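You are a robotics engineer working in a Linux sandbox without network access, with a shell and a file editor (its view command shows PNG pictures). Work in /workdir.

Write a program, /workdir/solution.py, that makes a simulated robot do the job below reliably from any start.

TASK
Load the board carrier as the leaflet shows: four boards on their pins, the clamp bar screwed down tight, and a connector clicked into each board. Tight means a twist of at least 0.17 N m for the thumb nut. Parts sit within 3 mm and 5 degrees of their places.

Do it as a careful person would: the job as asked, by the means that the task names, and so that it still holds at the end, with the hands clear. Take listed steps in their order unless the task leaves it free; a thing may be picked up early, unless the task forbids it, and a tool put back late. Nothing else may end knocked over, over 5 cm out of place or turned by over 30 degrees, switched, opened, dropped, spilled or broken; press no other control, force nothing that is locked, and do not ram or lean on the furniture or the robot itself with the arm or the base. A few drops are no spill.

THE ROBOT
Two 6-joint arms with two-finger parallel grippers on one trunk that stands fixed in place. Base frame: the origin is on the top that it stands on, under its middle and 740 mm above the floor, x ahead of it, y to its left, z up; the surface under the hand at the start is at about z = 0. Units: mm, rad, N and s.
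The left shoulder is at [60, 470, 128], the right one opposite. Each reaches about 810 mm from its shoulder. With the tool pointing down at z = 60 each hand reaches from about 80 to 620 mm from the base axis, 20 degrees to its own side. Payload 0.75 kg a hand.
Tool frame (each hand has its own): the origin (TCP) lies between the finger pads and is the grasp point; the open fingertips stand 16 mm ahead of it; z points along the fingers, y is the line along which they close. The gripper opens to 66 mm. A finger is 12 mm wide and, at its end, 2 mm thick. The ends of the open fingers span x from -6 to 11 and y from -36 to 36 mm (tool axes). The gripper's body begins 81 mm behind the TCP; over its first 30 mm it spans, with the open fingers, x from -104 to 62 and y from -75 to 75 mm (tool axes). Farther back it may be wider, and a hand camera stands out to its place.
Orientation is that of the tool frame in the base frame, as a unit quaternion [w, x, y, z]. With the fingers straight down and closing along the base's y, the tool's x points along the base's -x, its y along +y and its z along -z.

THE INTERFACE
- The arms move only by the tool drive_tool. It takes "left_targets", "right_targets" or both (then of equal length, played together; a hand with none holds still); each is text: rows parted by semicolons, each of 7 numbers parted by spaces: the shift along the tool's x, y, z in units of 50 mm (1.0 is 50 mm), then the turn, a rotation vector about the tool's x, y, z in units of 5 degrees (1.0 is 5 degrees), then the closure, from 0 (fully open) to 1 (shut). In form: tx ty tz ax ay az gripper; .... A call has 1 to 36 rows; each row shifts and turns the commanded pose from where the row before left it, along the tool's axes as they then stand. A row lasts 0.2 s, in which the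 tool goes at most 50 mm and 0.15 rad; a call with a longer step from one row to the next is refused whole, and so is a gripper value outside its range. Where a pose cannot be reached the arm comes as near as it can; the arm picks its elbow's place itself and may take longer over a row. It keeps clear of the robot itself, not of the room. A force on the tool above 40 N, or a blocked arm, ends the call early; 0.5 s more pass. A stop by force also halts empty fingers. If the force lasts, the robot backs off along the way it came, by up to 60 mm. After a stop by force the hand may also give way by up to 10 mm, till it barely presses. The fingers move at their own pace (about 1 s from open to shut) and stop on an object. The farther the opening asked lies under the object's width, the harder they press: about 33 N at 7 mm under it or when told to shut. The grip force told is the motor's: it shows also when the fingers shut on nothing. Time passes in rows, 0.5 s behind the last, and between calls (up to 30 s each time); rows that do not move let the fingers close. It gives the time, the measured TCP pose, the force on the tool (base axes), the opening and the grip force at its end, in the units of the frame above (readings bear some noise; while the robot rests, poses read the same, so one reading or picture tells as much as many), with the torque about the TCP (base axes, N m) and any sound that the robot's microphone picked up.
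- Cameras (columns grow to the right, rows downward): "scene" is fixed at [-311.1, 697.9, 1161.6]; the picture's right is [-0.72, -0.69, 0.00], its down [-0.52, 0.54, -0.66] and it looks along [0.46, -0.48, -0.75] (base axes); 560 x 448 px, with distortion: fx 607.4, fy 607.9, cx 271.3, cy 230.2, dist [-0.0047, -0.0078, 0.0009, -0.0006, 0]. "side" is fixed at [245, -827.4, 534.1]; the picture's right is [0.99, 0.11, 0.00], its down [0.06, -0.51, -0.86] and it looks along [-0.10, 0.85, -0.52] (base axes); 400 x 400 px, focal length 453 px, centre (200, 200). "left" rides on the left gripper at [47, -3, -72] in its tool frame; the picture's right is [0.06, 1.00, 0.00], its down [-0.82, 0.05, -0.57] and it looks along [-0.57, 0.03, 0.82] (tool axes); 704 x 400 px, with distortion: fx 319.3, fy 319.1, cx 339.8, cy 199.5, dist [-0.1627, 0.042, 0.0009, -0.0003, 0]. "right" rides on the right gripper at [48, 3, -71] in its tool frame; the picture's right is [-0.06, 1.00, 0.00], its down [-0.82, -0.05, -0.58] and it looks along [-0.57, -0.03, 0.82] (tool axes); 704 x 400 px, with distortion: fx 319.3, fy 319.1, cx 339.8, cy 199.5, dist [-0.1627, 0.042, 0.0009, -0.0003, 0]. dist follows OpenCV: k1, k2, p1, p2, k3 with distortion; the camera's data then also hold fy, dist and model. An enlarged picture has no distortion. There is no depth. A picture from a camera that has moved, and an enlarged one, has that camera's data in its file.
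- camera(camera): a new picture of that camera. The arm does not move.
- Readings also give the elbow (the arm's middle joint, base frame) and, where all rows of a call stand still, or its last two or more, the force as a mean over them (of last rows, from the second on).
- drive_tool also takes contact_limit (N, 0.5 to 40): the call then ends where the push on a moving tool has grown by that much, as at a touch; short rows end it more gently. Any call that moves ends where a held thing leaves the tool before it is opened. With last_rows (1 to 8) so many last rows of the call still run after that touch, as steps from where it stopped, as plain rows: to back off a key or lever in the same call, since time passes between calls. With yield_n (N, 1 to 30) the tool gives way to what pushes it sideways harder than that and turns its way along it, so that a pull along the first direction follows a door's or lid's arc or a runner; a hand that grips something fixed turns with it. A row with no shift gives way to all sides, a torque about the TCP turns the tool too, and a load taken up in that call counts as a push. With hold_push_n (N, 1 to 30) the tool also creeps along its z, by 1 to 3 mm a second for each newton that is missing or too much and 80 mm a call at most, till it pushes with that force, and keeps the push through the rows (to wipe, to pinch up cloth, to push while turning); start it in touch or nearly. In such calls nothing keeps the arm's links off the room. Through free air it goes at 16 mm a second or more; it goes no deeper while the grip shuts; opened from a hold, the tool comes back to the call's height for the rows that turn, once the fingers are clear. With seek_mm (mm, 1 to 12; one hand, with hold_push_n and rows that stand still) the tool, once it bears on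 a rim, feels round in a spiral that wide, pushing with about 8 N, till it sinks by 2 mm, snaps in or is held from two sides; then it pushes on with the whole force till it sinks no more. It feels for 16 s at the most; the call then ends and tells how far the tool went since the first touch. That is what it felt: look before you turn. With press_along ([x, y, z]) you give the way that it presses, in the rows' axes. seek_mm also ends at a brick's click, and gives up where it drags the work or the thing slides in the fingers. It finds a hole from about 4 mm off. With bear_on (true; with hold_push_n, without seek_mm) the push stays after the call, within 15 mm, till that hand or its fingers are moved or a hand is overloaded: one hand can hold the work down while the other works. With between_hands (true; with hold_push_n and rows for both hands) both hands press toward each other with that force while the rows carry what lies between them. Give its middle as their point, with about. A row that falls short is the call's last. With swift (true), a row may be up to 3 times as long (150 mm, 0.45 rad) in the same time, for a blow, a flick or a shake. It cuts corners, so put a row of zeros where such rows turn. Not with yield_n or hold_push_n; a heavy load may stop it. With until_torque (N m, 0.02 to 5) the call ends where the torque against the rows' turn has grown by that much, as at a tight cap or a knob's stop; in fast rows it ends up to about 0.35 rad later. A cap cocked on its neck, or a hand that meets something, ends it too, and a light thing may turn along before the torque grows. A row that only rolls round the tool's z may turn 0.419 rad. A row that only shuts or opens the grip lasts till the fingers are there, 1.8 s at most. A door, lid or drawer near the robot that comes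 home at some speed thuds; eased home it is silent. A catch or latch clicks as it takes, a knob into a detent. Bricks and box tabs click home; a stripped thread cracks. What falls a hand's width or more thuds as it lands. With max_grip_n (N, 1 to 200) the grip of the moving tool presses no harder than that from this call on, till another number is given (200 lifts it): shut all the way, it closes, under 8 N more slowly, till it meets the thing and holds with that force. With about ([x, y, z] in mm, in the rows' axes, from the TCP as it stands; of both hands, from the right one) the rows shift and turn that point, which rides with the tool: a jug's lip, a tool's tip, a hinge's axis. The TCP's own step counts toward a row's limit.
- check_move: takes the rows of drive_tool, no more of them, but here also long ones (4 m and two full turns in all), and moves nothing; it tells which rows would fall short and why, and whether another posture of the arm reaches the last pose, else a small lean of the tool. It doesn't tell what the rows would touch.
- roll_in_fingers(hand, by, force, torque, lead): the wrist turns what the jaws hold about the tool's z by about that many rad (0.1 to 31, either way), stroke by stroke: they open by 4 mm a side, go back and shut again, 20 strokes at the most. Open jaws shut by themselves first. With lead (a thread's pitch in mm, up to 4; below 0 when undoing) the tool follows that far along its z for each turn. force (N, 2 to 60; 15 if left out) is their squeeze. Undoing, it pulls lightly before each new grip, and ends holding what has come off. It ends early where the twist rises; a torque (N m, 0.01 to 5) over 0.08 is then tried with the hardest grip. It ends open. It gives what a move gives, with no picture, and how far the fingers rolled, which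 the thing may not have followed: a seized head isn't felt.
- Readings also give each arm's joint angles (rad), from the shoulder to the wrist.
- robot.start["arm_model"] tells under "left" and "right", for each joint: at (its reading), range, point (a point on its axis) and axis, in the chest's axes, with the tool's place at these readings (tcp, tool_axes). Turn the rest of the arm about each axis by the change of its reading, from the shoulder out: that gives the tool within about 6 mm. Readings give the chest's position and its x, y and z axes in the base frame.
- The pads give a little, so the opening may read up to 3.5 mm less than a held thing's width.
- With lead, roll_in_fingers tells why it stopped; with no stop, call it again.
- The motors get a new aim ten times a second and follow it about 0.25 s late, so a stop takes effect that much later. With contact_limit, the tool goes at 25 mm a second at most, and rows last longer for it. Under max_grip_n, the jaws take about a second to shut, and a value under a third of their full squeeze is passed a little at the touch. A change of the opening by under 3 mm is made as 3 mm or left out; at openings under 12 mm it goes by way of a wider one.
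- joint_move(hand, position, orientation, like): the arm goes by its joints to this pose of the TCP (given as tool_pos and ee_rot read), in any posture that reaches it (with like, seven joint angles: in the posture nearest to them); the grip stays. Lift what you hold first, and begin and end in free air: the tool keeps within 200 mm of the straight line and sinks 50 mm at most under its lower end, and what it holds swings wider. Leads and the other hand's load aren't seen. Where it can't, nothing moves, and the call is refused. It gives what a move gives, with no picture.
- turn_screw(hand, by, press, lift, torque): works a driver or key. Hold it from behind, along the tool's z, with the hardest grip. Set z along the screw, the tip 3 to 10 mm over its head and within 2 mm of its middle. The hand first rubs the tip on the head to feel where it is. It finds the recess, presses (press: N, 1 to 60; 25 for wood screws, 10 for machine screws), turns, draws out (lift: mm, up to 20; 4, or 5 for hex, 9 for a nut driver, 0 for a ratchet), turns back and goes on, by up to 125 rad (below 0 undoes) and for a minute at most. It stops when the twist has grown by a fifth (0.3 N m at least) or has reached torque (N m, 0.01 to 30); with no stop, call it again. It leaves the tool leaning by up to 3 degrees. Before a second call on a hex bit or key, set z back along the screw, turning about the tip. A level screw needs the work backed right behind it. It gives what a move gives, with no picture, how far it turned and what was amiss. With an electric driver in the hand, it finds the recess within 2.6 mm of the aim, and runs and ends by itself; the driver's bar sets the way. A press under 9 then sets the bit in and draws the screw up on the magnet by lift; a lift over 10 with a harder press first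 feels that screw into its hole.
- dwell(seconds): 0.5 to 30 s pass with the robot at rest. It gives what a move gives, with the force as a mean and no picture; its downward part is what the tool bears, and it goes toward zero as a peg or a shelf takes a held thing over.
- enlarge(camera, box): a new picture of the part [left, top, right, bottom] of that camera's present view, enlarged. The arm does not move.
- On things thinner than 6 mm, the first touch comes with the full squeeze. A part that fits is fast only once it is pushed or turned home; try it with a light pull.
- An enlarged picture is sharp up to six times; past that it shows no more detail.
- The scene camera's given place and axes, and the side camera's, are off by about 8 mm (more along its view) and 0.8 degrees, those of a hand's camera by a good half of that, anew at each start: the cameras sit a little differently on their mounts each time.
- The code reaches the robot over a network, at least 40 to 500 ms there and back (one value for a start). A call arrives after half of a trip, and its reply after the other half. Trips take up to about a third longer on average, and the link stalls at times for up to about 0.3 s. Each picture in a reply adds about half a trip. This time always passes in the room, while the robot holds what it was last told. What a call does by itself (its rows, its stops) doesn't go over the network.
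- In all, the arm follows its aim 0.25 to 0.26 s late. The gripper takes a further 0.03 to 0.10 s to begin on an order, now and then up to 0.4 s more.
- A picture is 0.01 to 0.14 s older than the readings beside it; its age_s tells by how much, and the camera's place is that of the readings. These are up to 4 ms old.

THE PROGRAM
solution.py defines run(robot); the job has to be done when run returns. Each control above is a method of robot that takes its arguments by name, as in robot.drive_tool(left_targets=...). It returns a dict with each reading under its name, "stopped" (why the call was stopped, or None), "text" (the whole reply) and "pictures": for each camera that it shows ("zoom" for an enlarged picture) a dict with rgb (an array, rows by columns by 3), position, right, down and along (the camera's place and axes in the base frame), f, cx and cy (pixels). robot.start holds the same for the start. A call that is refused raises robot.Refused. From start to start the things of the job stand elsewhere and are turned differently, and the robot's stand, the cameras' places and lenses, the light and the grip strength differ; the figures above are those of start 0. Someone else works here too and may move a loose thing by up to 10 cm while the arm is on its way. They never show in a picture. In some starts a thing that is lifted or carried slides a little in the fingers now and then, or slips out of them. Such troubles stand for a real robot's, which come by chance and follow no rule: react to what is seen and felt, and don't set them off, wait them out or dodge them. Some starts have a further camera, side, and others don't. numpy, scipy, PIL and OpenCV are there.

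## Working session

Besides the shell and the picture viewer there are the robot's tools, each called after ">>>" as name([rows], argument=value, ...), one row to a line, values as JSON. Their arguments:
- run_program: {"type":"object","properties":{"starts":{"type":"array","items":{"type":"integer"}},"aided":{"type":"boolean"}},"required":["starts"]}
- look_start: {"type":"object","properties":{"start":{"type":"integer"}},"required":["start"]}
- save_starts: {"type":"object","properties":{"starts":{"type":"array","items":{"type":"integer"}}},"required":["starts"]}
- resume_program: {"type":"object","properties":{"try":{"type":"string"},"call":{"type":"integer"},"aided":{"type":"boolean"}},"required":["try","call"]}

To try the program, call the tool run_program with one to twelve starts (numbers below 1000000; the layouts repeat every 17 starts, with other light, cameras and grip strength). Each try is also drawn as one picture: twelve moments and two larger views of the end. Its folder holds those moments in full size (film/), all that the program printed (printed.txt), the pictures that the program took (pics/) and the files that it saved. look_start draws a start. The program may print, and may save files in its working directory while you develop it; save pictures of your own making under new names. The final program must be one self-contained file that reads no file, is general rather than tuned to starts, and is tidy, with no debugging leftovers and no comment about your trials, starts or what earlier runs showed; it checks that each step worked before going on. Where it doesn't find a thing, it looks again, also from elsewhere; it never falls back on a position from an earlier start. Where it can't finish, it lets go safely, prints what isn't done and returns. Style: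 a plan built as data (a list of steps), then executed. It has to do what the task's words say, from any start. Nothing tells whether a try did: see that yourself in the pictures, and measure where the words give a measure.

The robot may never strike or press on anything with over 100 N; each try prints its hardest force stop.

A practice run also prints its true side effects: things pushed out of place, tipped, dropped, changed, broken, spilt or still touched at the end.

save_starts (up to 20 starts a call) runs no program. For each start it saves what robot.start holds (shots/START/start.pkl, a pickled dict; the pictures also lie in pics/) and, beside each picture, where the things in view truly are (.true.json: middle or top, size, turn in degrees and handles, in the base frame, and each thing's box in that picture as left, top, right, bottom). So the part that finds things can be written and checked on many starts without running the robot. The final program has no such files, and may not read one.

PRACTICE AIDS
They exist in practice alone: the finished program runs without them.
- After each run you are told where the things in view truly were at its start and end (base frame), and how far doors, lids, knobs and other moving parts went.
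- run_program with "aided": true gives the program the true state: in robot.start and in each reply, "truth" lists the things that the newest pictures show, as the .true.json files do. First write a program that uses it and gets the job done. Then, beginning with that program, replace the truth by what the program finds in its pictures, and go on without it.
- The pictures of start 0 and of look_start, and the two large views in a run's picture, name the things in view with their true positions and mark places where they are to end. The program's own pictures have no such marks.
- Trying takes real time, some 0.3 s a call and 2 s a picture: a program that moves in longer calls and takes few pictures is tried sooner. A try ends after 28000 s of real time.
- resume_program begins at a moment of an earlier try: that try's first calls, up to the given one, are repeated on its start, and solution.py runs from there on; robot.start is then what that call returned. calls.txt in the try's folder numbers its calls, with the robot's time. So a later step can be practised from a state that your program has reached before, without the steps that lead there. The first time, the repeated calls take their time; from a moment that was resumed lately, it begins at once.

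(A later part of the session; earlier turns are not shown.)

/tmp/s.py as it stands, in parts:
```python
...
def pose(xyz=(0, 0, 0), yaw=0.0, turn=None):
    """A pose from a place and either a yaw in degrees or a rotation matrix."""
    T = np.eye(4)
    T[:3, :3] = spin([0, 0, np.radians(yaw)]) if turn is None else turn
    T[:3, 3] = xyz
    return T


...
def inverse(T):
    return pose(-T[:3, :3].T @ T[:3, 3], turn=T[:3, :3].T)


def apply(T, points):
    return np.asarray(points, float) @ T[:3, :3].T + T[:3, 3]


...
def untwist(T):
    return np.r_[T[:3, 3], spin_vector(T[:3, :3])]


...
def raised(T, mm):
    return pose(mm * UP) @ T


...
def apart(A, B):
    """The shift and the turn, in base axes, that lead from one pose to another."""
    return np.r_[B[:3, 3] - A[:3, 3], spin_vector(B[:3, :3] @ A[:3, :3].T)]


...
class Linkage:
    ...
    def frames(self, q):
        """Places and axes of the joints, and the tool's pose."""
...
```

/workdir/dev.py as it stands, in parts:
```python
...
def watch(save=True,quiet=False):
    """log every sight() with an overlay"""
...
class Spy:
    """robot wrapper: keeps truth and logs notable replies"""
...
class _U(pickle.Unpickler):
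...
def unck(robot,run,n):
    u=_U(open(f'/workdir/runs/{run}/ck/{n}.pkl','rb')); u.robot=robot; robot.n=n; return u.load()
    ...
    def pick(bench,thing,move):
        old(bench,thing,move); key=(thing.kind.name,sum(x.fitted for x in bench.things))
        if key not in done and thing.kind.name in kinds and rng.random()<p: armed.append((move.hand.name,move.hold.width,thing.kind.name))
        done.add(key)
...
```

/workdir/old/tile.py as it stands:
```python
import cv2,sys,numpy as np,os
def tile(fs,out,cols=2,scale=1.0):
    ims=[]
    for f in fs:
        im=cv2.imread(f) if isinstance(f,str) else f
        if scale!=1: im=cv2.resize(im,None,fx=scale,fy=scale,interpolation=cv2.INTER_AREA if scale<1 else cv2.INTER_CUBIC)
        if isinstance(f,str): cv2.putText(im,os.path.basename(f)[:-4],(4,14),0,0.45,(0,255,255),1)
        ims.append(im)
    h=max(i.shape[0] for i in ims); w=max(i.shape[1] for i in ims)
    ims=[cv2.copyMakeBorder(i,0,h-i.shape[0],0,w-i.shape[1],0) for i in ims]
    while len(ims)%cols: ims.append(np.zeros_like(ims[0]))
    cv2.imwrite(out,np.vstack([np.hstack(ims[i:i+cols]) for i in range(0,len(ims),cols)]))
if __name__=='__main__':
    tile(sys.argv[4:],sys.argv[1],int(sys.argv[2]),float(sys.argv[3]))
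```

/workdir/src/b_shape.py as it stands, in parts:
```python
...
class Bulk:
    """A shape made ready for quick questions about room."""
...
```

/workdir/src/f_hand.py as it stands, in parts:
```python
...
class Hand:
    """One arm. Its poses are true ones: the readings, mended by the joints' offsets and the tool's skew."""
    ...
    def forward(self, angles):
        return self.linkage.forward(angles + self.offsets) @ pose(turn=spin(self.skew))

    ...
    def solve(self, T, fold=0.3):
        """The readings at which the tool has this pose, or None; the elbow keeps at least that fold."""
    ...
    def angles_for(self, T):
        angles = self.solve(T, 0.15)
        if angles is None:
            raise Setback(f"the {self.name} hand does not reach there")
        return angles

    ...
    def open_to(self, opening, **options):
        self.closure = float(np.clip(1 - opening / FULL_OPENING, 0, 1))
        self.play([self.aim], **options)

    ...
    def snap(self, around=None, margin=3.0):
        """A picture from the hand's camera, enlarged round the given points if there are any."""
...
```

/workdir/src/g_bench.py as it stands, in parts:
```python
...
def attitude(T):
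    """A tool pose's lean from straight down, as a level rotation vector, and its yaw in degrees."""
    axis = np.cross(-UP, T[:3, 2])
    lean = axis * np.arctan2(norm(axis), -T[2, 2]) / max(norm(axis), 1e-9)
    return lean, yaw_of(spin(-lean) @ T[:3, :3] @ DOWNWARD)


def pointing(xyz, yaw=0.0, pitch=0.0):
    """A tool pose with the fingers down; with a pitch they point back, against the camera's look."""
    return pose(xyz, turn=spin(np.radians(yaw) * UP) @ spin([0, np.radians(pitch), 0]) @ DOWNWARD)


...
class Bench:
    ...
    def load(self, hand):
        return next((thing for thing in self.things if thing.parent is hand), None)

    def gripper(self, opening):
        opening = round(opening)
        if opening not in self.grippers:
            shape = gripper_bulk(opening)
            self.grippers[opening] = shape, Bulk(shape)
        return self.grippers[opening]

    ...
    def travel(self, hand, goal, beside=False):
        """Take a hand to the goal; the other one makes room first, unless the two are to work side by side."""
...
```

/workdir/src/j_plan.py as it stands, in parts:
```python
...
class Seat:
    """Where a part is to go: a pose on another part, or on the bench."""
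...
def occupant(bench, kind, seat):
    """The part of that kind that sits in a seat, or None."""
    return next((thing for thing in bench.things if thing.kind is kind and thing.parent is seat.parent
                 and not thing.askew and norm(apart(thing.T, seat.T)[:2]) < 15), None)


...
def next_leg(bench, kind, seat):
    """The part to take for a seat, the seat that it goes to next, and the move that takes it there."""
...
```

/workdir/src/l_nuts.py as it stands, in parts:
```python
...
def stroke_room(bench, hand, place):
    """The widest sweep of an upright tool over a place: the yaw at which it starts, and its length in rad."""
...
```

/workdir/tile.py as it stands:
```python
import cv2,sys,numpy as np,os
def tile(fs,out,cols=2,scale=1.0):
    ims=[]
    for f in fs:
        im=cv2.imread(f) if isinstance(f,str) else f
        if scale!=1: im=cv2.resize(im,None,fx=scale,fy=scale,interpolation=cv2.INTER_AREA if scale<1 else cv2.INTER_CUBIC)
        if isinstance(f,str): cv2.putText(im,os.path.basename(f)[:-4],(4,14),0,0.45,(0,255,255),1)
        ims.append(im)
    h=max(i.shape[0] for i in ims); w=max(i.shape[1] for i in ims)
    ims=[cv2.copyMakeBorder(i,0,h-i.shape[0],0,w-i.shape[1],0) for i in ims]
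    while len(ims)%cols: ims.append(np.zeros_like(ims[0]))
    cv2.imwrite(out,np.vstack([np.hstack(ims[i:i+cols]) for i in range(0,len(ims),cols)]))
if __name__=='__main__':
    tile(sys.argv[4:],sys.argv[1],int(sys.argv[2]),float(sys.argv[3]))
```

```bash
cd /workdir && n=$(grep -n "^setback at 'connector" runs/045_start60/log.txt | head -1 | cut -d: -f1); sed -n "$((n-8)),\$p" runs/045_start60/log.txt | grep -v "fit_falle\|inspect\|confirm" | sed -E 's/ M \[[^]]*\]//; s/ +/ /g; s/\{.t.: ([0-9.]+).*/ t=\1/' | cut -c1-330 | head -70
```

```text
163 see_seat r board f=0.76 L=360 at [ 260.5 -235.6 30.8] yaw 158.7 tilt 0.3 d [-0. 0. 0.1 0. -0. -0. ] 0.1s
164 see_resti r conne f=0.79 L=180 at [ 265.6 -222.5 32.6] yaw 158.4 tilt 0.6 d [ 0. 0.1 0.2 0.6 -0.2 -0.4] 0.1s
 seated t 1068.2 [ 0.01 0.06 0.2 0.39 -0.51 -0.36] F [0.0, 0.8, -3.0] open 39.8
done: connector clicked into board 1
CK 605 connector clicked into board 4
== connector right 24 (180, 12) 1.1 True 0 605
165 see_resti r conne f=0.63 L=200 at [ 215.5 -392.8 0.3] yaw -129.0 tilt 0.2 d [-1.3 0.1 0.3 0.1 -0.1 -0.1] 0.1s
166 see_resti r conne f=0.64 L=213 at [ 215.3 -393. 0. ] yaw -129.1 tilt 0.2 d [-0.3 -0.2 -0.2 0.1 -0.2 -0. ] 0.1s
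setback at 'connector clicked into board 4': the right hand did not get round the connector
 TRACE pick:124 < carry:266 < install:290 < plug_in:17 < carry_out:71
 TRUTH [('d carrier', [178.0, -201.0, 31.0], 159.0, [0.0, 63.0]), ('sor board', [206.0, -213.0, 37.0], 159.0, [32.0, 43.0]), ('sor board', [94.0, -169.0, 37.0], 159.0, [32.0, 42.0]), ('sor board', [150.0, -191.0, 37.0], 159.0, [32.0, 43.0]), ('sor board', [262.0, -234.0, 37.0], 159.0, [32.0, 43.0]), ('clamp bar', [173.0, -213.0,
setback at 'connector clicked into board 4': row 1 steps farther than a row can; nothing moved
 TRACE _answer:53 < call:67 < call:59 < play:87 < travel:114 < survey:17 < take_stock:296 < recover:60 < carry_out:69
 TRUTH [('d carrier', [178.0, -201.0, 31.0], 159.0, [0.0, 63.0]), ('sor board', [206.0, -213.0, 37.0], 159.0, [32.0, 43.0]), ('sor board', [94.0, -169.0, 37.0], 159.0, [32.0, 42.0]), ('sor board', [150.0, -191.0, 37.0], 159.0, [32.0, 43.0]), ('sor board', [262.0, -234.0, 37.0], 159.0, [32.0, 43.0]), ('clamp bar', [173.0, -213.0,
167 sight_car r carri f=0.66 L=4481 at [ 177.1 -201. -0.5] yaw 158.7 tilt 0.3 d [ 0.9 3. -0.5 0.3 -0. 7.4] 0.5s
168 sight_car r carri f=0.56 L=5045 at [ 177. -201.2 0.1] yaw -21.3 tilt 0.1 d [0.8 2.7 0.1 0.1 0. 7.4] 0.5s
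CK 688 connector clicked into board 4
== connector right 24 (180, 0) 1.2 True 0 688
181 see_resti r conne f=0.65 L=253 at [ 215.7 -393.3 -0.1] yaw -129.2 tilt 0.1 d [-1. -0.3 -0.1 0.1 -0. -0.3] 0.1s
182 see_resti r conne f=0.65 L=258 at [ 215.1 -393.9 -0.2] yaw -129.2 tilt 0.3 d [-0.6 -0.7 -0.1 0.3 0.1 -0. ] 0.1s
183 see_held r conne f=0.64 L=223 at [ 107.8 -148.5 95.4] yaw 159.1 tilt 2.9 d [-0.4 0.3 -0.1 0.2 0.5 0.3] 0.1s
184 see_resti r carri f=0.63 L=1601 at [ 176.1 -203.2 -1.4] yaw 158.6 tilt 0.6 d [-0.9 -2.2 -1.4 0.6 0. -0.1] 0.3s
185 see_seat r board f=0.76 L=435 at [ 92.5 -170.7 31. ] yaw 158.9 tilt 0.6 d [ 0.1 -0. -0. 0. -0. 0.3] 0.1s
186 see_held r conne f=0.69 L=222 at [ 104.3 -157.6 46.6] yaw 159.7 tilt 1.9 d [ 0. 0. 0.2 0.3 -0.1 -0.2] 0.0s
187 see_resti r carri f=0.65 L=1100 at [ 176.2 -203.4 -1.1] yaw 158.6 tilt 0.5 d [ 0.1 -0.2 -1.1 0.5 -0.2 0. ] 0.3s
188 see_seat r board f=0.69 L=368 at [ 92.4 -170.9 31. ] yaw 158.9 tilt 0.6 d [ 0. -0. 0. 0. -0. -0.] 0.0s
 lined t 1275.7 [ 4.12 0.11 7.4 -0.07 -0.92 0.36] F [0.8, 1.0, 1.3] open 22.8
 lower 2.5 t 1277.8 [ 2.42 -0.53 3.76 -0.13 -0.64 0.19] F [0.7, -3.2, 11.4] open 22.8
 lower 2.5 t 1279.1 [ 2.59 0.77 3.85 0.19 -0.67 0.19] F [1.2, -4.5, 14.8] open 22.8
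 stands t 1279.1 [ 2.59 0.77 3.85 0.19 -0.67 0.19] F [1.2, -4.5, 14.8] open 22.8
 [746] drive_tool {'hold_push_n': 6, 'seek_mm': 3} stopped=None  t=1300.0
 sought t 1300.0 [ 0.71 -1.94 3.15 0.9 -0.25 0.03] F [-3.4, 6.9, 8.9] open 22.8
189 see_held r conne f=0.63 L=220 at [ 98.2 -159.9 36.3] yaw 158.9 tilt 2.0 d [ 0. -0. 0.4 0.3 -0.5 -0.1] 0.1s
190 see_resti r carri f=0.68 L=803 at [ 176.2 -203.8 -0.9] yaw 158.6 tilt 0.3 d [-0. -0.4 -0.9 0.3 -0.1 -0. ] 0.3s
191 see_seat r board f=0.78 L=252 at [ 92.5 -171.2 31.2] yaw 158.9 tilt 0.4 d [ 0. 0. -0. 0. -0. 0.] 0.0s
 looked t 1300.0 [ 0.68 -1.76 3.37 1.41 -0.83 -0.07] F [-3.4, 6.9, 8.9] open 22.8
192 see_held r conne f=0.69 L=218 at [ 89.3 -168.6 48.7] yaw 159.3 tilt 1.6 d [-0.1 -0.7 4. -1. -0.5 0.3] 0.1s
193 see_resti r carri f=0.57 L=680 at [ 176. -204.1 -0.8] yaw 158.8 tilt 0.3 d [-0.2 -0.3 -0.8 0.3 -0.1 0.2] 0.3s
194 see_seat r board f=0.70 L=171 at [ 92.1 -171.8 31.2] yaw 159.3 tilt 0.4 d [-0. 0. -0. 0. -0. 0.1] 0.0s
 [756] drive_tool {} stopped=stopped in row 8 (right hand): the force on the tool passed its limit at 40 N (the readings are from after the stop); the commanded pose is now the measured one  t=1312.8
setback at 'connector clicked into board 4': the right hand was stopped: stopped in row 8 (right hand): the force on the tool passed its limit at 40 N (the readings are from after the stop); the commanded pose is now the measured one
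 TRACE play:92 < shift:116 < step_to:194 < glide:206 < lodge:176 < carry:268 < install:290 < plug_in:17 < carry_out:71
 TRUTH [('d carrier', [177.0, -202.0, 31.0], 159.0, [0.0, 63.0]), ('sor board', [205.0, -213.0, 37.0], 159.0, [32.0, 43.0]), ('sor board', [94.0, -170.0, 37.0], 159.0, [32.0, 43.0]), ('sor board', [150.0, -191.0, 37.0], 159.0, [32.0, 42.0]), ('sor board', [262.0, -234.0, 37.0], 159.0, [32.0, 43.0]), ('clamp bar', [172.0, -213.0,
 [759] drive_tool {} stopped=stopped in row 5 (right hand): the force on the tool passed its limit at 55 N (the readings are from after the stop); the commanded pose is now the measured one  t=1315.6
setback at 'connector clicked into board 4': the right hand was stopped: stopped in row 5 (right hand): the force on the tool passed its limit at 55 N (the readings are from after the stop); the commanded pose is now the measured one
 TRACE play:92 < shift:116 < step_to:194 < draw_up:182 < free_hand:41 < recover:57 < carry_out:69
 TRUTH [('d carrier', [177.0, -202.0, 31.0], 159.0, [0.0, 63.0]), ('sor board', [205.0, -213.0, 37.0], 159.0, [32.0, 43.0]), ('sor board', [94.0, -169.0, 37.0], 159.0, [32.0, 43.0]), ('sor board', [150.0, -191.0, 37.0], 159.0, [32.0, 43.0]), ('sor board', [262.0, -234.0, 37.0], 159.0, [32.0, 43.0]), ('clamp bar', [172.0, -213.0,
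 [762] drive_tool {} stopped=stopped in row 5 (right hand): the force on the tool passed its limit at 56 N (the readings are from after the stop); the commanded pose is now the measured one  t=1318.4
setback at 'connector clicked into board 4': the right hand was stopped: stopped in row 5 (right hand): the force on the tool passed its limit at 56 N (the readings are from after the stop); the commanded pose is now the measured one
 TRACE play:92 < shift:116 < step_to:194 < draw_up:182 < free_hand:41 < recover:57 < carry_out:69
 TRUTH [('d carrier', [177.0, -202.0, 31.0], 159.0, [0.0, 63.0]), ('sor board', [205.0, -213.0, 37.0], 159.0, [32.0, 43.0]), ('sor board', [94.0, -169.0, 37.0], 159.0, [32.0, 43.0]), ('sor board', [150.0, -191.0, 37.0], 159.0, [32.0, 43.0]), ('sor board', [262.0, -234.0, 37.0], 159.0, [32.0, 43.0]), ('clamp bar', [172.0, -213.0,
 [765] drive_tool {} stopped=stopped in row 5 (right hand): the force on the tool passed its limit at 54 N (the readings are from after the stop); the commanded pose is now the measured one  t=1321.4
setback at 'connector clicked into board 4': the right hand was stopped: stopped in row 5 (right hand): the force on the tool passed its limit at 54 N (the readings are from after the stop); the commanded pose is now the measured one
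 TRACE play:92 < shift:116 < step_to:194 < draw_up:182 < free_hand:41 < recover:57 < carry_out:69
 TRUTH [('d carrier', [177.0, -202.0, 31.0], 159.0, [0.0, 63.0]), ('sor board', [205.0, -213.0, 37.0], 159.0, [32.0, 43.0]), ('sor board', [94.0, -169.0, 37.0], 159.0, [32.0, 43.0]), ('sor board', [150.0, -191.0, 37.0], 159.0, [32.0, 43.0]), ('sor board', [262.0, -234.0, 37.0], 159.0, [32.0, 43.0]), ('clamp bar', [172.0, -213.0,
 [769] drive_tool {} stopped=stopped in row 5 (right hand): the force on the tool passed its limit at 55 N (the readings are from after the stop); the commanded pose is now the measured one  t=1325.1
 [770] drive_tool {'contact_limit': 6} stopped=stopped in row 3 (right hand): the force on the tool changed by as much as was asked; the commanded pose now lies on the row's line, as far along as the tool got  t=1326.5
NOT DONE: connector clicked into board 4; connector clicked into board 2; connector clicked into board 3; hands clear
WALL 1805.7551958560944
```

```bash
cd /workdir && python3 - <<'E'
from dev import *
for n in (163,165,166,181,182,183,186,189,192):
    D=pickle.load(open(f'runs/045_start60/o/{n:03d}.pkl','rb')); v=D['view']; print(n,v['angles'],v['tool'][:3,3],attitude(v['tool']))
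class R: pass
b,plan=unck(R(),'045_start60',605)
for h in b.hands: print(h.name,np.degrees(h.offsets),h.drift*1000,h.linkage.limits.T)
b,plan=unck(R(),'045_start60',688)
for h in b.hands: print(h.name,h.drift*1000)
E
sed -n '605,640p;735,770p' runs/045_start60/calls.txt | tr '\n' ';'; grep -n "^setback at 'thumb" -B8 runs/045_start60/log.txt | sed -E 's/ +/ /g' | cut -c1-200
```

```text
163 [ 0.9   0.14  1.87 -0.02  1.37 -0.27] [ 267.25 -220.24   92.8 ] (array([-0.23,  0.1 ,  0.  ]), np.float64(68.46537048156006))
165 [ 0.69 -0.51  2.62 -0.2   1.   -1.65] [ 216.61 -390.5    67.37] (array([-0.13, -0.16,  0.  ]), np.float64(141.38549300371648))
166 [ 0.7  -0.45  2.68 -0.23  0.87 -1.59] [ 214.59 -390.89   42.52] (array([-0.13, -0.17,  0.  ]), np.float64(140.73584748058514))
181 [ 0.44 -0.47  2.58  0.04  1.02 -2.03] [ 216.75 -393.72   66.27] (array([-0.,  0.,  0.]), np.float64(141.19791596481107))
182 [ 0.44 -0.41  2.64  0.05  0.92 -2.02] [ 212.49 -394.88   41.33] (array([-0.  ,  0.02,  0.  ]), np.float64(140.8062414798558))
183 [ 1.43 -0.07  2.03  0.01  1.14  0.24] [ 107.21 -148.92  116.87] (array([ 0.04, -0.04,  0.  ]), np.float64(69.00645038996309))
186 [ 1.44 -0.01  2.13  0.    1.    0.24] [ 103.79 -157.38   67.98] (array([ 0.01, -0.03,  0.  ]), np.float64(69.75668595750963))
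189 [1.44 0.   2.16 0.03 0.95 0.24] [  98.12 -159.85   57.23] (array([ 0.02, -0.01,  0.  ]), np.float64(69.05578089351563))
192 [ 1.45 -0.01  2.15  0.06  1.02  0.23] [  89.96 -167.06   65.61] (array([-0.02,  0.02,  0.  ]), np.float64(69.1479004530175))
left [ 1.71  0.64 -0.58 -4.15 -0.64  5.27] [0. 0. 0. 0. 0. 0.] [[-3.05 -1.82  0.03 -3.05 -1.83 -3.05]
 [ 3.05  1.22  3.11  3.05  2.2   3.05]]
right [ 0.77  0.32  0.3  -2.51 -0.09  0.84] [-0.13  0.66 -0.56 -0.04 -1.14  0.73] [[-3.05 -1.82  0.03 -3.05 -1.83 -3.05]
 [ 3.05  1.22  3.11  3.05  2.2   3.05]]
left [0. 0. 0. 0. 0. 0.]
right [ 11.14  65.33  77.17 -37.54 -34.24  36.26]
605 1068.4 s enlarge;606 1070.2 s drive_tool;607 1075.3 s drive_tool;608 1075.5 s enlarge;609 1076.6 s drive_tool;610 1078.1 s drive_tool;611 1079.0 s drive_tool;612 1079.9 s drive_tool;613 1080.1 s enlarge;614 1081.6 s drive_tool;615 1082.5 s drive_tool;616 1083.4 s drive_tool;617 1084.3 s drive_tool;618 1085.2 s drive_tool;619 1086.0 s drive_tool;620 1086.9 s drive_tool;621 1087.8 s drive_tool;622 1088.7 s drive_tool;623 1089.6 s drive_tool;624 1090.5 s drive_tool;625 1091.4 s drive_tool;626 1091.6 s camera;627 1092.8 s drive_tool;628 1095.7 s drive_tool;629 1097.4 s drive_tool;630 1102.3 s drive_tool;631 1102.5 s camera;632 1104.7 s drive_tool;633 1104.8 s camera;634 1107.0 s drive_tool;635 1107.2 s camera;636 1109.5 s drive_tool;637 1109.6 s camera;638 1114.9 s drive_tool;639 1115.0 s camera;640 1116.9 s drive_tool;735 1273.7 s drive_tool;736 1274.8 s drive_tool;737 1275.7 s drive_tool;738 1276.6 s drive_tool;739 1277.8 s drive_tool;740 1279.1 s drive_tool;741 1280.0 s drive_tool;742 1280.9 s drive_tool;743 1281.8 s drive_tool;744 1282.7 s drive_tool;745 1300.0 s drive_tool;746 1300.2 s enlarge;747 1301.6 s drive_tool;748 1302.5 s drive_tool;749 1303.4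 s joint_move;750 1305.1 s drive_tool;751 1306.7 s drive_tool;752 1308.2 s drive_tool;753 1309.5 s drive_tool;754 1309.7 s enlarge;755 1312.8 s drive_tool;756 1313.0 s camera;757 1314.0 s joint_move;758 1315.6 s drive_tool;759 1315.8 s camera;760 1316.8 s joint_move;761 1318.4 s drive_tool;762 1318.6 s camera;763 1319.6 s joint_move;764 1321.4 s drive_tool;765 1321.6 s camera;766 1322.6 s drive_tool;767 1323.5 s joint_move;768 1325.1 s drive_tool;769 1326.5 s drive_tool;770 1327.6 s drive_tool;260- stroke 0.83 54.5 (26.0, 56.0) t 724.5 [ 51.64 -156.12 75.01] F [0.0, 1.8, -1.4] M [-0.02, 0.06, -0.02] open 23.0
261- take [-0.39 0.72 -0. ] t 729.0 [ 52.38 -155.7 75.38] F [-0.2, 0.7, -1.9] M [0.06, -0.04, -0.01] open 36.1
262- [425] drive_tool {'until_torque': 0.12} stopped=None {'t': 733.7}
263- stroke 0.83 53.7 (97.0, 55.0) t 733.7 [ 50.39 -156.19 74.77] F [-0.4, 2.3, -2.1] M [0.03, 0.03, 0.06] open 21.6
264- take [-0.32 0.11 -0. ] t 739.2 [ 52.29 -155.13 75.17] F [-0.5, 3.0, -1.2] M [-0.11, 0.05, 0.02] open 35.6
265- [430] drive_tool {'until_torque': 0.12} stopped=None {'t': 743.8}
266- stroke 0.83 52.9 (159.0, 54.0) t 743.8 [ 48.51 -158.21 74.66] F [-2.3, -0.1, -4.4] M [-0.16, 0.09, 0.02] open 22.3
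267- take [-0.71 0.8 -0. ] t 751.2 [ 52.67 -155.82 73.91] F [0.1, 1.8, -1.3] M [0.06, -0.03, -0.03] open 36.3
268:setback at 'thumb nut 2 run down': the nut is not in the right hand
```

View /workdir/runs/045_start60/film.png

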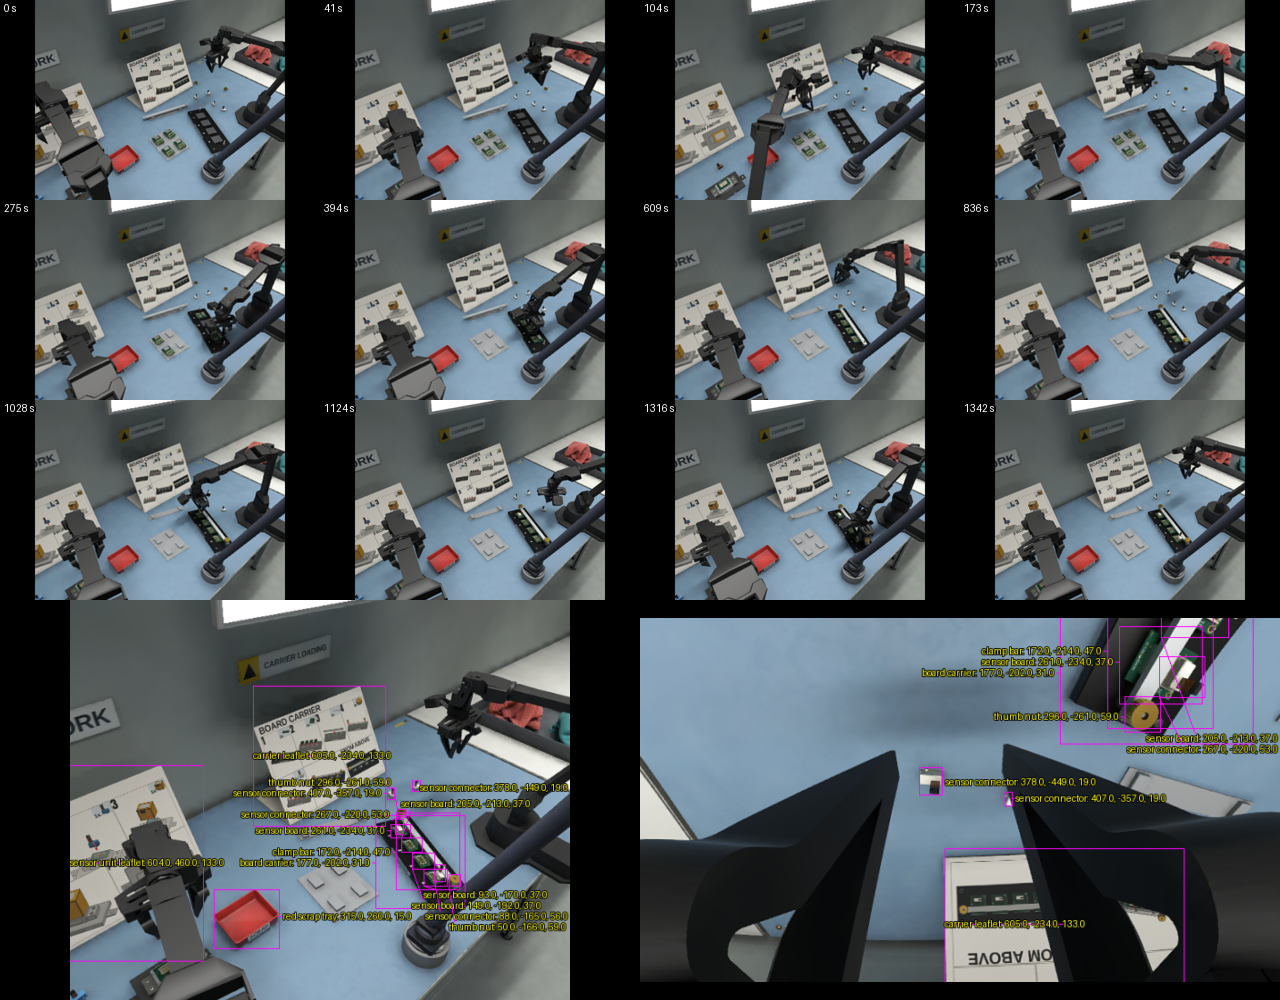

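```bash
cd /workdir && python3 - <<'E'
from dev import *
class R: pass
for r in sorted(glob.glob('runs/045_*')):
    m=np.zeros(6)
    for f in glob.glob(r+'/ck/*.pkl'):
        n=int(os.path.basename(f)[:-4])
        if '60' in r and n>605: continue
        b,plan=unck(R(),os.path.basename(r),n)
        for h in b.hands: m=np.maximum(m,np.abs(h.drift)*1000)
    print(r,m)
E
grep CK runs/045_start60/log.txt | tr '\n' ';'; grep "stroke \|take " runs/045_start60/log.txt | sed -E 's/ +/ /g; s/ M .*open/ open/' | cut -c1-120 | sed -n 9,34p
cat > solution.py <<'E'
import sys; sys.path.insert(0,'/workdir'); from dev import *
def rows(h,aims):
    out=[]; a=h.aim
    for T in aims:
        s=untwist(inverse(a)@T); a=T; out.append(" ".join(f"{v:.6f}" for v in (*s[:3]/50,*np.degrees(s[3:])/5,h.closure)))
    return '; '.join(out)
def run(robot):
    sys.stdout=open('log.txt','w',buffering=1)
    b,plan=unck(Spy(robot),'045_start60',605); h=b.hands[1]
    th,stop,m=next_leg(b,CONNECTOR,Seat(occupant(b,BOARD,plan[0][2]),pose(SOCKET)))
    g=th.T@m.hold.local; h.open_to(40); b.travel(h,raised(g,45))
    r=robot.check_move(right_targets=rows(h,[h.linkage.forward(h.angles_for(raised(g,z))) for z in (30,20,10,5,0,-5)])); print({k:v for k,v in r.items() if k!='truth'})
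    nut=min((t for t in b.things if t.kind is NUT),key=lambda t:t.T[0,3]); place=apply(nut.T,20.5*UP); yaw,sw=stroke_room(b,h,place); print(place,yaw,sw)
    b.travel(h,pointing(place+35*UP,yaw))
    r=robot.check_move(right_targets=rows(h,[h.linkage.forward(h.angles_for(pointing(place,yaw-np.degrees(a)))) for a in np.linspace(0,sw,27)])); print({k:v for k,v in r.items() if k!='truth'})
E
```

```text
runs/045_start57 [4.36 5.67 6.65 5.43 3.87 4.08]
runs/045_start58 [ 5.46  9.93 11.6   3.01 10.58  6.35]
runs/045_start59 [23.72  9.46 13.67  5.85  5.59 21.54]
runs/045_start60 [5.07 5.11 3.98 6.82 2.93 6.92]
runs/045_start64 [ 3.83  8.26 19.99  6.14  9.04  7.45]
runs/045_start72 [1.84 5.71 8.85 3.46 8.07 1.65]
CK 0 cameras checked;CK 6 carrier and parts found;CK 91 board 1 on its pins;CK 123 board 4 on its pins;CK 156 board 2 on its pins;CK 194 board 3 on its pins;CK 230 clamp bar on the studs;CK 270 thumb nut 1 on its stud;CK 306 thumb nut 1 run down;CK 340 thumb nut 2 on its stud;CK 406 thumb nut 2 run down;CK 481 thumb nut 2 run down;CK 505 thumb nut 2 tight;CK 533 thumb nut 1 tight;CK 567 connector clicked into board 1;CK 605 connector clicked into board 4;CK 688 connector clicked into board 4; take [-0.03 0.76 -0. ] t 577.0 [ 293.67 -260.82 75.84] F [1.8, 0.6, 0.9] open 36.1
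 stroke 0.83 52.2 (125.0, 53.0) t 581.4 [ 293.47 -261.19 75.28] F [1.7, -0.6, -0.8] open 22.8
 take [-0.05 0.8 -0. ] t 585.8 [ 293.68 -260.84 75.67] F [-0.7, -0.6, 0.9] open 35.9
 stroke 0.80 51.4 (-163.0, 53.0) t 590.2 [ 293.23 -261.01 75.36] F [1.3, 0.9, -6.1] open 21.6
 take [-0.11 0.48 0. ] t 711.1 [ 52.11 -155.49 75.62] F [-0.4, -0.7, -1.2] open 35.9
 stroke 0.83 55.4 (-36.0, 57.0) t 715.7 [ 52.52 -156.76 75.16] F [-0.6, -2.0, 1.9] open 21.6
 take [-0.17 1.06 0. ] t 720.1 [ 52.17 -156.01 75.47] F [-0.3, 0.2, -2.0] open 35.6
 stroke 0.83 54.5 (26.0, 56.0) t 724.5 [ 51.64 -156.12 75.01] F [0.0, 1.8, -1.4] open 23.0
 take [-0.39 0.72 -0. ] t 729.0 [ 52.38 -155.7 75.38] F [-0.2, 0.7, -1.9] open 36.1
 stroke 0.83 53.7 (97.0, 55.0) t 733.7 [ 50.39 -156.19 74.77] F [-0.4, 2.3, -2.1] open 21.6
 take [-0.32 0.11 -0. ] t 739.2 [ 52.29 -155.13 75.17] F [-0.5, 3.0, -1.2] open 35.6
 stroke 0.83 52.9 (159.0, 54.0) t 743.8 [ 48.51 -158.21 74.66] F [-2.3, -0.1, -4.4] open 22.3
 take [-0.71 0.8 -0. ] t 751.2 [ 52.67 -155.82 73.91] F [0.1, 1.8, -1.3] open 36.3
 take [-0.11 0.6 0. ] t 864.0 [ 50.19 -162.79 73.79] F [-0.2, 4.9, -0.7] open 36.1
 stroke 0.83 52.6 (-148.0, 53.0) t 869.5 [ 50.2 -166.96 73.42] F [1.5, 0.7, 0.1] open 23.2
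 take [ 0.19 1.03 -0. ] t 877.0 [ 49.86 -163.23 75.36] F [-0.5, -3.8, 0.6] open 36.1
 stroke 0.45 52.1 (56.0, 53.0) t 880.7 [ 48.71 -167.63 74.75] F [-0.8, -12.3, 9.9] open 21.4
 take [-0.76 0.52 0. ] t 901.6 [ 49.51 -166.67 71.49] F [-0.2, -1.2, -0.8] open 35.4
 stroke 0.83 51.1 (121.0, 52.0) t 912.8 [ 49.69 -167.59 71.05] F [0.8, 1.4, 0.7] open 23.2
 take [-0.65 0.1 0. ] t 917.2 [ 49.38 -166.24 71.22] F [0.8, 2.4, 1.1] open 36.1
 stroke 0.67 50.9 (-113.0, 52.0) t 927.1 [ 48.01 -166.37 70.8 ] F [-0.1, -1.1, 0.0] open 21.4
 take [-0.21 0.75 0. ] t 932.0 [ 48.2 -168.09 70.79] F [-0.3, -1.6, 0.6] open 35.4
 take [-0.58 -0.24 -0. ] t 954.7 [ 294.65 -262.48 72.25] F [-1.4, -1.0, -0.1] open 35.6
 stroke 0.58 51.1 (2.0, 52.0) t 965.4 [ 293.06 -262.49 71.83] F [-0.4, -0.7, 0.7] open 21.4
 take [0.59 0.13 0. ] t 969.9 [ 292.11 -263.06 71.61] F [-0.3, -0.3, -0.1] open 35.4
 take [0.57 0.3 0. ] t 979.6 [ 292.17 -263.19 71.37] F [-0.7, -0.8, -0.7] open 36.1
```

>>> resume_program(try="045_start60", call=605, aided=true)

```text
start 60: the program ran to its end; ended at 1081 s after 5 calls; force stops 0; side effects: none; picture: runs/046_start60/film.png
truly, at the start (base frame, mm): board carrier middle [180.0, -194.0, 31.0], turned 156.0 degrees; sensor board middle [214.0, 69.0, 17.0], turned -93.0 degrees; sensor board middle [207.0, -5.0, 17.0], turned -98.0 degrees; sensor board middle [297.0, 61.0, 17.0], turned -96.0 degrees; sensor board middle [291.0, -13.0, 17.0], turned -92.0 degrees; clamp bar middle [427.0, -117.0, 17.0], turned -106.0 degrees; sensor connector middle [407.0, -357.0, 19.0], turned -17.0 degrees; sensor connector middle [217.0, -390.0, 19.0], turned -129.0 degrees; sensor connector middle [289.0, -389.0, 19.0], turned -33.0 degrees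; sensor connector middle [378.0, -449.0, 19.0], turned -98.0 degrees; thumb nut middle [516.0, -484.0, 7.0], turned -138.0 degrees; thumb nut middle [336.0, -581.0, 7.0], turned 92.0 degrees; scorched sensor plug middle [414.0, 430.0, 19.0], turned -84.0 degrees; sensor unit leaflet middle [604.0, 460.0, 133.0], turned -90.0 degrees; red scrap tray middle [315.0, 260.0, 15.0], turned -90.0 degrees; carrier leaflet middle [605.0, -234.0, 133.0], turned -90.0 degrees
truly, at the end (base frame, mm): board carrier middle [178.0, -201.0, 31.0], turned 159.0 degrees; sensor board middle [206.0, -213.0, 37.0], turned 159.0 degrees; sensor board middle [94.0, -169.0, 37.0], turned 159.0 degrees; sensor board middle [150.0, -191.0, 37.0], turned 159.0 degrees; sensor board middle [262.0, -234.0, 37.0], turned 159.0 degrees; clamp bar middle [173.0, -213.0, 47.0], turned -21.0 degrees; sensor connector middle [407.0, -357.0, 19.0], turned -17.0 degrees; sensor connector middle [217.0, -390.0, 19.0], turned -129.0 degrees; sensor connector middle [267.0, -220.0, 53.0], turned 159.0 degrees; sensor connector middle [378.0, -449.0, 19.0], turned -98.0 degrees; thumb nut middle [50.0, -164.0, 59.0], turned -136.0 degrees; thumb nut middle [296.0, -261.0, 59.0], turned -105.0 degrees; scorched sensor plug middle [414.0, 430.0, 19.0], turned -84.0 degrees; red scrap tray middle [315.0, 260.0, 15.0], turned -90.0 degrees; board rest middle [252.0, 28.0, 6.0], turned -95.0 degrees; sensor unit leaflet middle [604.0, 460.0, 133.0], turned -90.0 degrees
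```

```bash
cd /workdir; d=$(ls -d runs/* | tail -1); echo $d; cat $d/log.txt | cut -c1-1800
```

```text
runs/046_start60
{'stopped': None, 'text': 'every row is in reach', 'every row is in reach': '', 'pictures': {}}
[  48.84 -168.82   71.83] 240.40049341040253 5.2
{'stopped': None, 'text': 'every row is in reach', 'every row is in reach': '', 'pictures': {}}
```

```bash
cd /workdir && cat > solution.py <<'E'
import sys; sys.path.insert(0,'/workdir'); from dev import *
def run(robot):
    sys.stdout=open('log.txt','w',buffering=1); watch()
    b,plan=unck(Spy(robot),'045_start60',605); h=b.hands[1]
    th,stop,m=next_leg(b,CONNECTOR,Seat(occupant(b,BOARD,plan[0][2]),pose(SOCKET)))
    old=Hand.step_to
    def st(s,T,learn=1.0):
        old(s,T,learn); print(apart(s.T,T)*DEG,'lag',apart(s.linkage.forward(s.angles),s.aim)*DEG,s.angles,s.reply['right_wrist_force'],s.reply['text'][:0],[k for k in s.reply if not k.startswith(('left','right','chest')) and k not in('t','text','truth','pictures','stopped')])
    Hand.step_to=st
    try: pick(b,th,m)
    except Setback as e: print(e)
    print(h.reply['text'][:900]); h.snap(); robot.camera(camera='scene')
E
```

```text
(no output)
```

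>>> resume_program(try="045_start60", call=605, aided=true)

```text
start 60: the program ran to its end; ended at 1091 s after 21 calls; force stops 0; side effects: none; picture: runs/047_start60/film.png
truly, at the start (base frame, mm): board carrier middle [180.0, -194.0, 31.0], turned 156.0 degrees; sensor board middle [214.0, 69.0, 17.0], turned -93.0 degrees; sensor board middle [207.0, -5.0, 17.0], turned -98.0 degrees; sensor board middle [297.0, 61.0, 17.0], turned -96.0 degrees; sensor board middle [291.0, -13.0, 17.0], turned -92.0 degrees; clamp bar middle [427.0, -117.0, 17.0], turned -106.0 degrees; sensor connector middle [407.0, -357.0, 19.0], turned -17.0 degrees; sensor connector middle [217.0, -390.0, 19.0], turned -129.0 degrees; sensor connector middle [289.0, -389.0, 19.0], turned -33.0 degrees; sensor connector middle [378.0, -449.0, 19.0], turned -98.0 degrees; thumb nut middle [516.0, -484.0, 7.0], turned -138.0 degrees; thumb nut middle [336.0, -581.0, 7.0], turned 92.0 degrees; scorched sensor plug middle [414.0, 430.0, 19.0], turned -84.0 degrees; sensor unit leaflet middle [604.0, 460.0, 133.0], turned -90.0 degrees; red scrap tray middle [315.0, 260.0, 15.0], turned -90.0 degrees; carrier leaflet middle [605.0, -234.0, 133.0], turned -90.0 degrees
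truly, at the end (base frame, mm): board carrier middle [178.0, -201.0, 31.0], turned 159.0 degrees; sensor board middle [206.0, -213.0, 37.0], turned 159.0 degrees; sensor board middle [94.0, -169.0, 37.0], turned 159.0 degrees; sensor board middle [150.0, -191.0, 37.0], turned 159.0 degrees; sensor board middle [262.0, -234.0, 37.0], turned 159.0 degrees; clamp bar middle [173.0, -213.0, 47.0], turned -21.0 degrees; sensor connector middle [407.0, -357.0, 19.0], turned -17.0 degrees; sensor connector middle [217.0, -390.0, 19.0], turned -129.0 degrees; sensor connector middle [267.0, -220.0, 53.0], turned 159.0 degrees; sensor connector middle [378.0, -449.0, 19.0], turned -98.0 degrees; thumb nut middle [50.0, -164.0, 59.0], turned -136.0 degrees; thumb nut middle [296.0, -261.0, 59.0], turned -105.0 degrees; scorched sensor plug middle [414.0, 430.0, 19.0], turned -84.0 degrees; red scrap tray middle [315.0, 260.0, 15.0], turned -90.0 degrees; bar rest middle [427.0, -117.0, 6.0], turned -106.0 degrees; sensor unit leaflet middle [604.0, 460.0, 133.0], turned -90.0 degrees
```

```bash
cd /workdir; d=$(ls -d runs/* | tail -1); echo $d; sed -E 's/ +/ /g' $d/log.txt | cut -c1-260; ls $d/pics | tail -4
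```

```text
runs/047_start60
 0 see_resti r conne f=0.61 L=200 at [ 215.2 -392.7 0.2] yaw -128.9 tilt 0.1 d [-1.6 0.3 0.2 0.1 -0.1 -0. ] 0.1s
[-1.37 -1.37 -0.26 -0.13 0.04 -0.14] lag [-0.23 -0.37 0.28 0.06 -0.33 -0.06] [ 0.7 -0.46 2.67 -0.22 0.9 -1.6 ] [0.4, -0.5, 3.1] []
[-0.99 -1.5 -0.67 -0.19 -0.04 0. ] lag [-0.39 -1.17 -0.29 -0.02 -0.41 0. ] [ 0.7 -0.45 2.68 -0.22 0.88 -1.59] [0.0, 1.1, 2.4] []
 1 see_resti r conne f=0.66 L=212 at [ 215.4 -392.7 -0.1] yaw -129.1 tilt 0.2 d [ 0.1 -0.1 -0.3 0.1 -0.2 -0.1] 0.1s
[-0.71 -1.29 -3.47 -0.31 0.12 0.06] lag [-0.66 -1.66 -3.41 -0.21 -0.23 0.04] [ 0.7 -0.41 2.7 -0.24 0.81 -1.56] [0.2, -0.2, 2.5] []
[-0.26 -1.29 -3.12 -0.33 0.07 0. ] lag [-1.21 -2.89 -4.83 -0.5 -0.02 -0.05] [ 0.7 -0.39 2.71 -0.25 0.79 -1.55] [-0.3, 0.7, 2.6] []
[-0.09 -1.08 -3.87 -0.32 0.06 -0. ] lag [-1.74 -3.8 -7.17 -0.75 0.18 -0.13] [ 0.7 -0.39 2.71 -0.25 0.79 -1.55] [-0.1, 0.4, 3.0] []
[-0.02 -0.94 -3.83 -0.31 0.04 0.05] lag [-2.57 -4.69 -8.77 -1.01 0.38 -0.08] [ 0.7 -0.39 2.71 -0.25 0.79 -1.55] [0.0, -0.7, 3.2] []
[-0.62 -0.39 -3.93 -0.15 0.26 0.16] lag [ -4.07 -5.01 -10.45 -1.1 0.8 0.08] [ 0.7 -0.39 2.71 -0.25 0.79 -1.54] [-0.3, -0.2, 2.0] []
[-0.6 -0.26 -3.84 -0.06 0.31 0.1 ] lag [ -4.95 -5.92 -11.96 -1.24 1.11 -0.03] [ 0.7 -0.39 2.71 -0.26 0.79 -1.54] [0.3, -0.4, 1.6] []
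[-0.46 -0.13 -3.75 -0.06 0.31 0.09] lag [ -5.79 -6.71 -13.44 -1.43 1.42 -0.03] [ 0.71 -0.39 2.71 -0.26 0.79 -1.54] [-0.1, 0.2, 2.2] []
[-0.36 -0.03 -3.69 -0.04 0.29 0.09] lag [ -6.58 -7.34 -14.85 -1.59 1.66 -0.04] [ 0.7 -0.39 2.72 -0.26 0.79 -1.54] [0.6, 0.4, 2.0] []
[-0.27 0.06 -3.63 -0.02 0.27 0.09] lag [ -7.32 -7.97 -16.22 -1.76 1.89 -0.03] [ 0.7 -0.39 2.72 -0.26 0.79 -1.54] [0.1, 0.5, 1.4] []
[-0.08 0.15 -3.7 -0.01 0.26 0.1 ] lag [ -7.94 -8.58 -17.7 -1.92 2.12 -0.02] [ 0.71 -0.39 2.72 -0.26 0.79 -1.54] [0.0, -0.1, 1.5] []
[ 0.01 0.24 -3.6 0. 0.24 0.1 ] lag [ -8.55 -9.21 -18.95 -2.1 2.32 0.01] [ 0.71 -0.39 2.72 -0.26 0.79 -1.54] [-0.3, -1.3, 1.1] []
[ 0.13 0.27 -3.53 0. 0.23 0.09] lag [ -9.17 -9.83 -20.21 -2.27 2.55 -0. ] [ 0.71 -0.39 2.72 -0.26 0.79 -1.54] [-0.6, 0.1, 0.9] []
the right hand did not get round the connector
t: 1090.6
left_tool_pos: [261.5, 415.8, 217.1]
left_ee_rot: [-0.018, 0.031, 0.999, -0.034]
left_wrist_force: [-0.4, 0.7, -0.4]
left_wrist_torque: [-0.02, 0.0, -0.01]
left_opening: 66.0
left_finger_force: 0.1
left_joint angles: [0.194, -0.485, 0.0, 2.072, 0.073, 1.58, 0.133]
left_elbow: [-25.2, 487.1, 421.1]
right_tool_pos: [211.4, -388.3, 26.9]
right_ee_rot: [0.024, 0.933, -0.349, 0.09]
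right_wrist_force: [-0.6, 0.1, 0.9]
right_wrist_torque: [0.03, 0.0, 0.0]
right_opening: 39.8
right_finger_force: 0.1
right_joint angles: [0.705, -0.394, 0.0, 2.717, -0.257, 0.789, -1.543]
right_elbow: [13.8, -509.1, 428.0]
right joints allow a turn about the tool's z of: [0.524, 0.0]
chest position: [0.1, -0.0, 127.9]
chest axes: [[1.0, 0.0, 0.0], [0.0, 1.0, 0.0], [0.0, 0.0, 1.0]]
679_right.json
679_right.png
680_scene.json
680_scene.png
```

```bash
cd /workdir && python3 - <<'E'
from dev import *
class R: pass
b,plan=unck(R(),'045_start60',605); h=b.hands[1]; RB=Bulk(b.robot_bulk); G=b.gripper(40)[1]
q=np.array([0.705, -0.394, 2.717, -0.257, 0.789, -1.543]); T=h.linkage.forward(q); print('stuck',RB.gap(G,T,150),h.linkage.frames(q)[0][4])
for yaw in (141,-39,51,-129):
  for lean in (0,12,-12):
    T=pointing((215,-393,10),yaw,lean)@pose(-11.5*UP); a=h.solve(T); print(yaw,lean,round(RB.gap(G,T,150)),a)
for place in ([52,-156,75],[49,-167,72]):
  print([ (y,round(RB.gap(G,pointing(place,y),150))) for y in range(240,-70,-20)])
E
grep -h "stroke " runs/045_start59/log.txt | sed -E 's/ +/ /g; s/ M .*open/ open/' | cut -c1-120
```

```text
stuck 13.479654131227619 [ 181.01 -367.04  222.81]
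141 0 13 [ 0.45 -0.34  2.67  0.04  0.8  -2.01]
141 12 13 [ 0.7  -0.37  2.72 -0.26  0.77 -1.54]
141 -12 13 [ 0.24 -0.24  2.61  0.26  0.9  -2.37]
-39 0 12 [ 0.45 -0.34  2.67  0.05  0.8   1.12]
-39 12 21 [ 0.24 -0.24  2.61  0.26  0.9   0.77]
-39 -12 12 [ 0.7  -0.37  2.72 -0.25  0.77  1.59]
51 0 18 [ 0.45 -0.34  2.67  0.04  0.8  -0.44]
51 12 31 [ 0.54 -0.18  2.55 -0.04  0.96 -0.3 ]
51 -12 -10 [ 0.32 -0.48  2.79  0.22  0.65 -0.71]
-129 0 -22 [ 0.44 -0.34  2.67  0.05  0.8   2.69]
-129 12 -45 [ 0.31 -0.48  2.8   0.24  0.65  2.41]
-129 -12 4 [ 0.53 -0.18  2.55 -0.04  0.96  2.84]
[(240, 29), (220, 47), (200, 56), (180, 39), (160, 11), (140, 14), (120, 24), (100, 13), (80, 9), (60, 29), (40, 47), (20, 56), (0, 39), (-20, 28), (-40, 45), (-60, 55)]
[(240, 35), (220, 54), (200, 64), (180, 50), (160, 16), (140, 19), (120, 31), (100, 23), (80, 18), (60, 31), (40, 54), (20, 64), (0, 50), (-20, 36), (-40, 53), (-60, 61)]
 stroke 0.63 56.9 (168.0, 57.0) t 595.2 [ 161.58 -331.26 77.79] F [0.1, -2.8, 3.3] open 23.2
 stroke 0.64 56.3 (-60.0, 56.0) t 603.6 [ 160.31 -332.3 77.58] F [-2.9, -4.9, 0.2] open 23.2
 stroke 0.63 55.6 (70.0, 56.0) t 612.4 [ 159.82 -331.2 77.31] F [-1.4, -1.8, -0.4] open 23.2
 stroke 0.63 55.0 (-159.0, 55.0) t 620.8 [ 159.69 -331.07 76.71] F [-0.5, 0.0, 0.9] open 22.8
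 stroke 0.63 54.4 (-35.0, 54.0) t 629.3 [ 159.4 -330.58 75.96] F [-3.6, -1.6, -0.3] open 21.6
 stroke 0.63 53.7 (99.0, 54.0) t 637.5 [ 158.97 -330.07 75.41] F [-4.6, 0.3, 0.9] open 21.6
 stroke 0.64 53.1 (-126.0, 53.0) t 645.5 [ 158.75 -329.65 75.17] F [-3.1, -0.7, 0.4] open 21.6
 stroke 0.51 52.6 (54.0, 53.0) t 653.0 [ 158.2 -331.07 75.02] F [-5.0, -1.8, 0.0] open 21.6
 stroke 0.41 56.6 (-130.0, 57.0) t 727.5 [ 95.99 -77.54 77.16] F [-1.5, -11.7, 7.7] open 21.6
 stroke 0.41 56.2 (93.0, 57.0) t 735.4 [ 95.16 -76.15 78.81] F [1.5, 2.9, 0.7] open 21.6
 stroke 0.41 55.8 (-54.0, 57.0) t 741.4 [ 94.79 -75.7 78.85] F [0.4, 5.0, 0.6] open 22.8
 stroke 0.41 55.4 (142.0, 56.0) t 749.2 [ 94.87 -75.23 77.15] F [-1.0, -5.5, 4.5] open 21.6
 stroke 0.41 55.0 (4.0, 56.0) t 757.2 [ 95.34 -76.01 77.58] F [1.2, 4.1, -1.1] open 21.6
 stroke 0.41 54.5 (-132.0, 55.0) t 765.6 [ 94.82 -75.56 75.53] F [0.4, -2.1, 3.3] open 21.6
 stroke 0.41 54.1 (94.0, 55.0) t 774.0 [ 96.15 -77.67 75.34] F [-0.8, -14.5, 6.7] open 21.6
 stroke 0.41 53.7 (-53.0, 55.0) t 781.9 [ 94.85 -75.65 74.8 ] F [0.7, 4.4, 1.0] open 22.8
 stroke 0.41 53.3 (158.0, 54.0) t 789.3 [ 95.68 -76.64 74.57] F [-1.2, -10.3, 10.1] open 23.2
 stroke 0.41 52.9 (4.0, 54.0) t 797.5 [ 95.77 -77.22 73.44] F [0.1, -5.8, 4.8] open 21.6
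 stroke 0.34 52.6 (-117.0, 53.0) t 804.2 [ 95.09 -75.7 73.2 ] F [0.6, -1.5, 0.0] open 23.2
 stroke 0.41 52.4 (95.0, 53.0) t 829.7 [ 95.29 -76.46 73.31] F [0.6, -2.1, 0.4] open 21.6
 stroke 0.41 52.0 (-41.0, 53.0) t 840.3 [ 95.42 -76.61 73.37] F [0.0, -6.3, 1.3] open 21.6
 stroke 0.41 51.6 (172.0, 52.0) t 851.7 [ 95.21 -76.1 73.27] F [-0.4, -2.8, -0.7] open 22.8
 stroke 0.41 51.2 (24.0, 52.0) t 860.2 [ 95.16 -76.27 73.25] F [0.7, -3.1, 0.5] open 23.2
 stroke 0.24 50.9 (-67.0, 52.0) t 868.4 [ 94.6 -75.67 73.48] F [-0.6, 1.1, 0.1] open 21.6
 stroke 0.54 52.4 (-136.0, 52.0) t 907.9 [ 159.93 -331.29 72.08] F [-0.5, -0.1, 0.6] open 21.6
```

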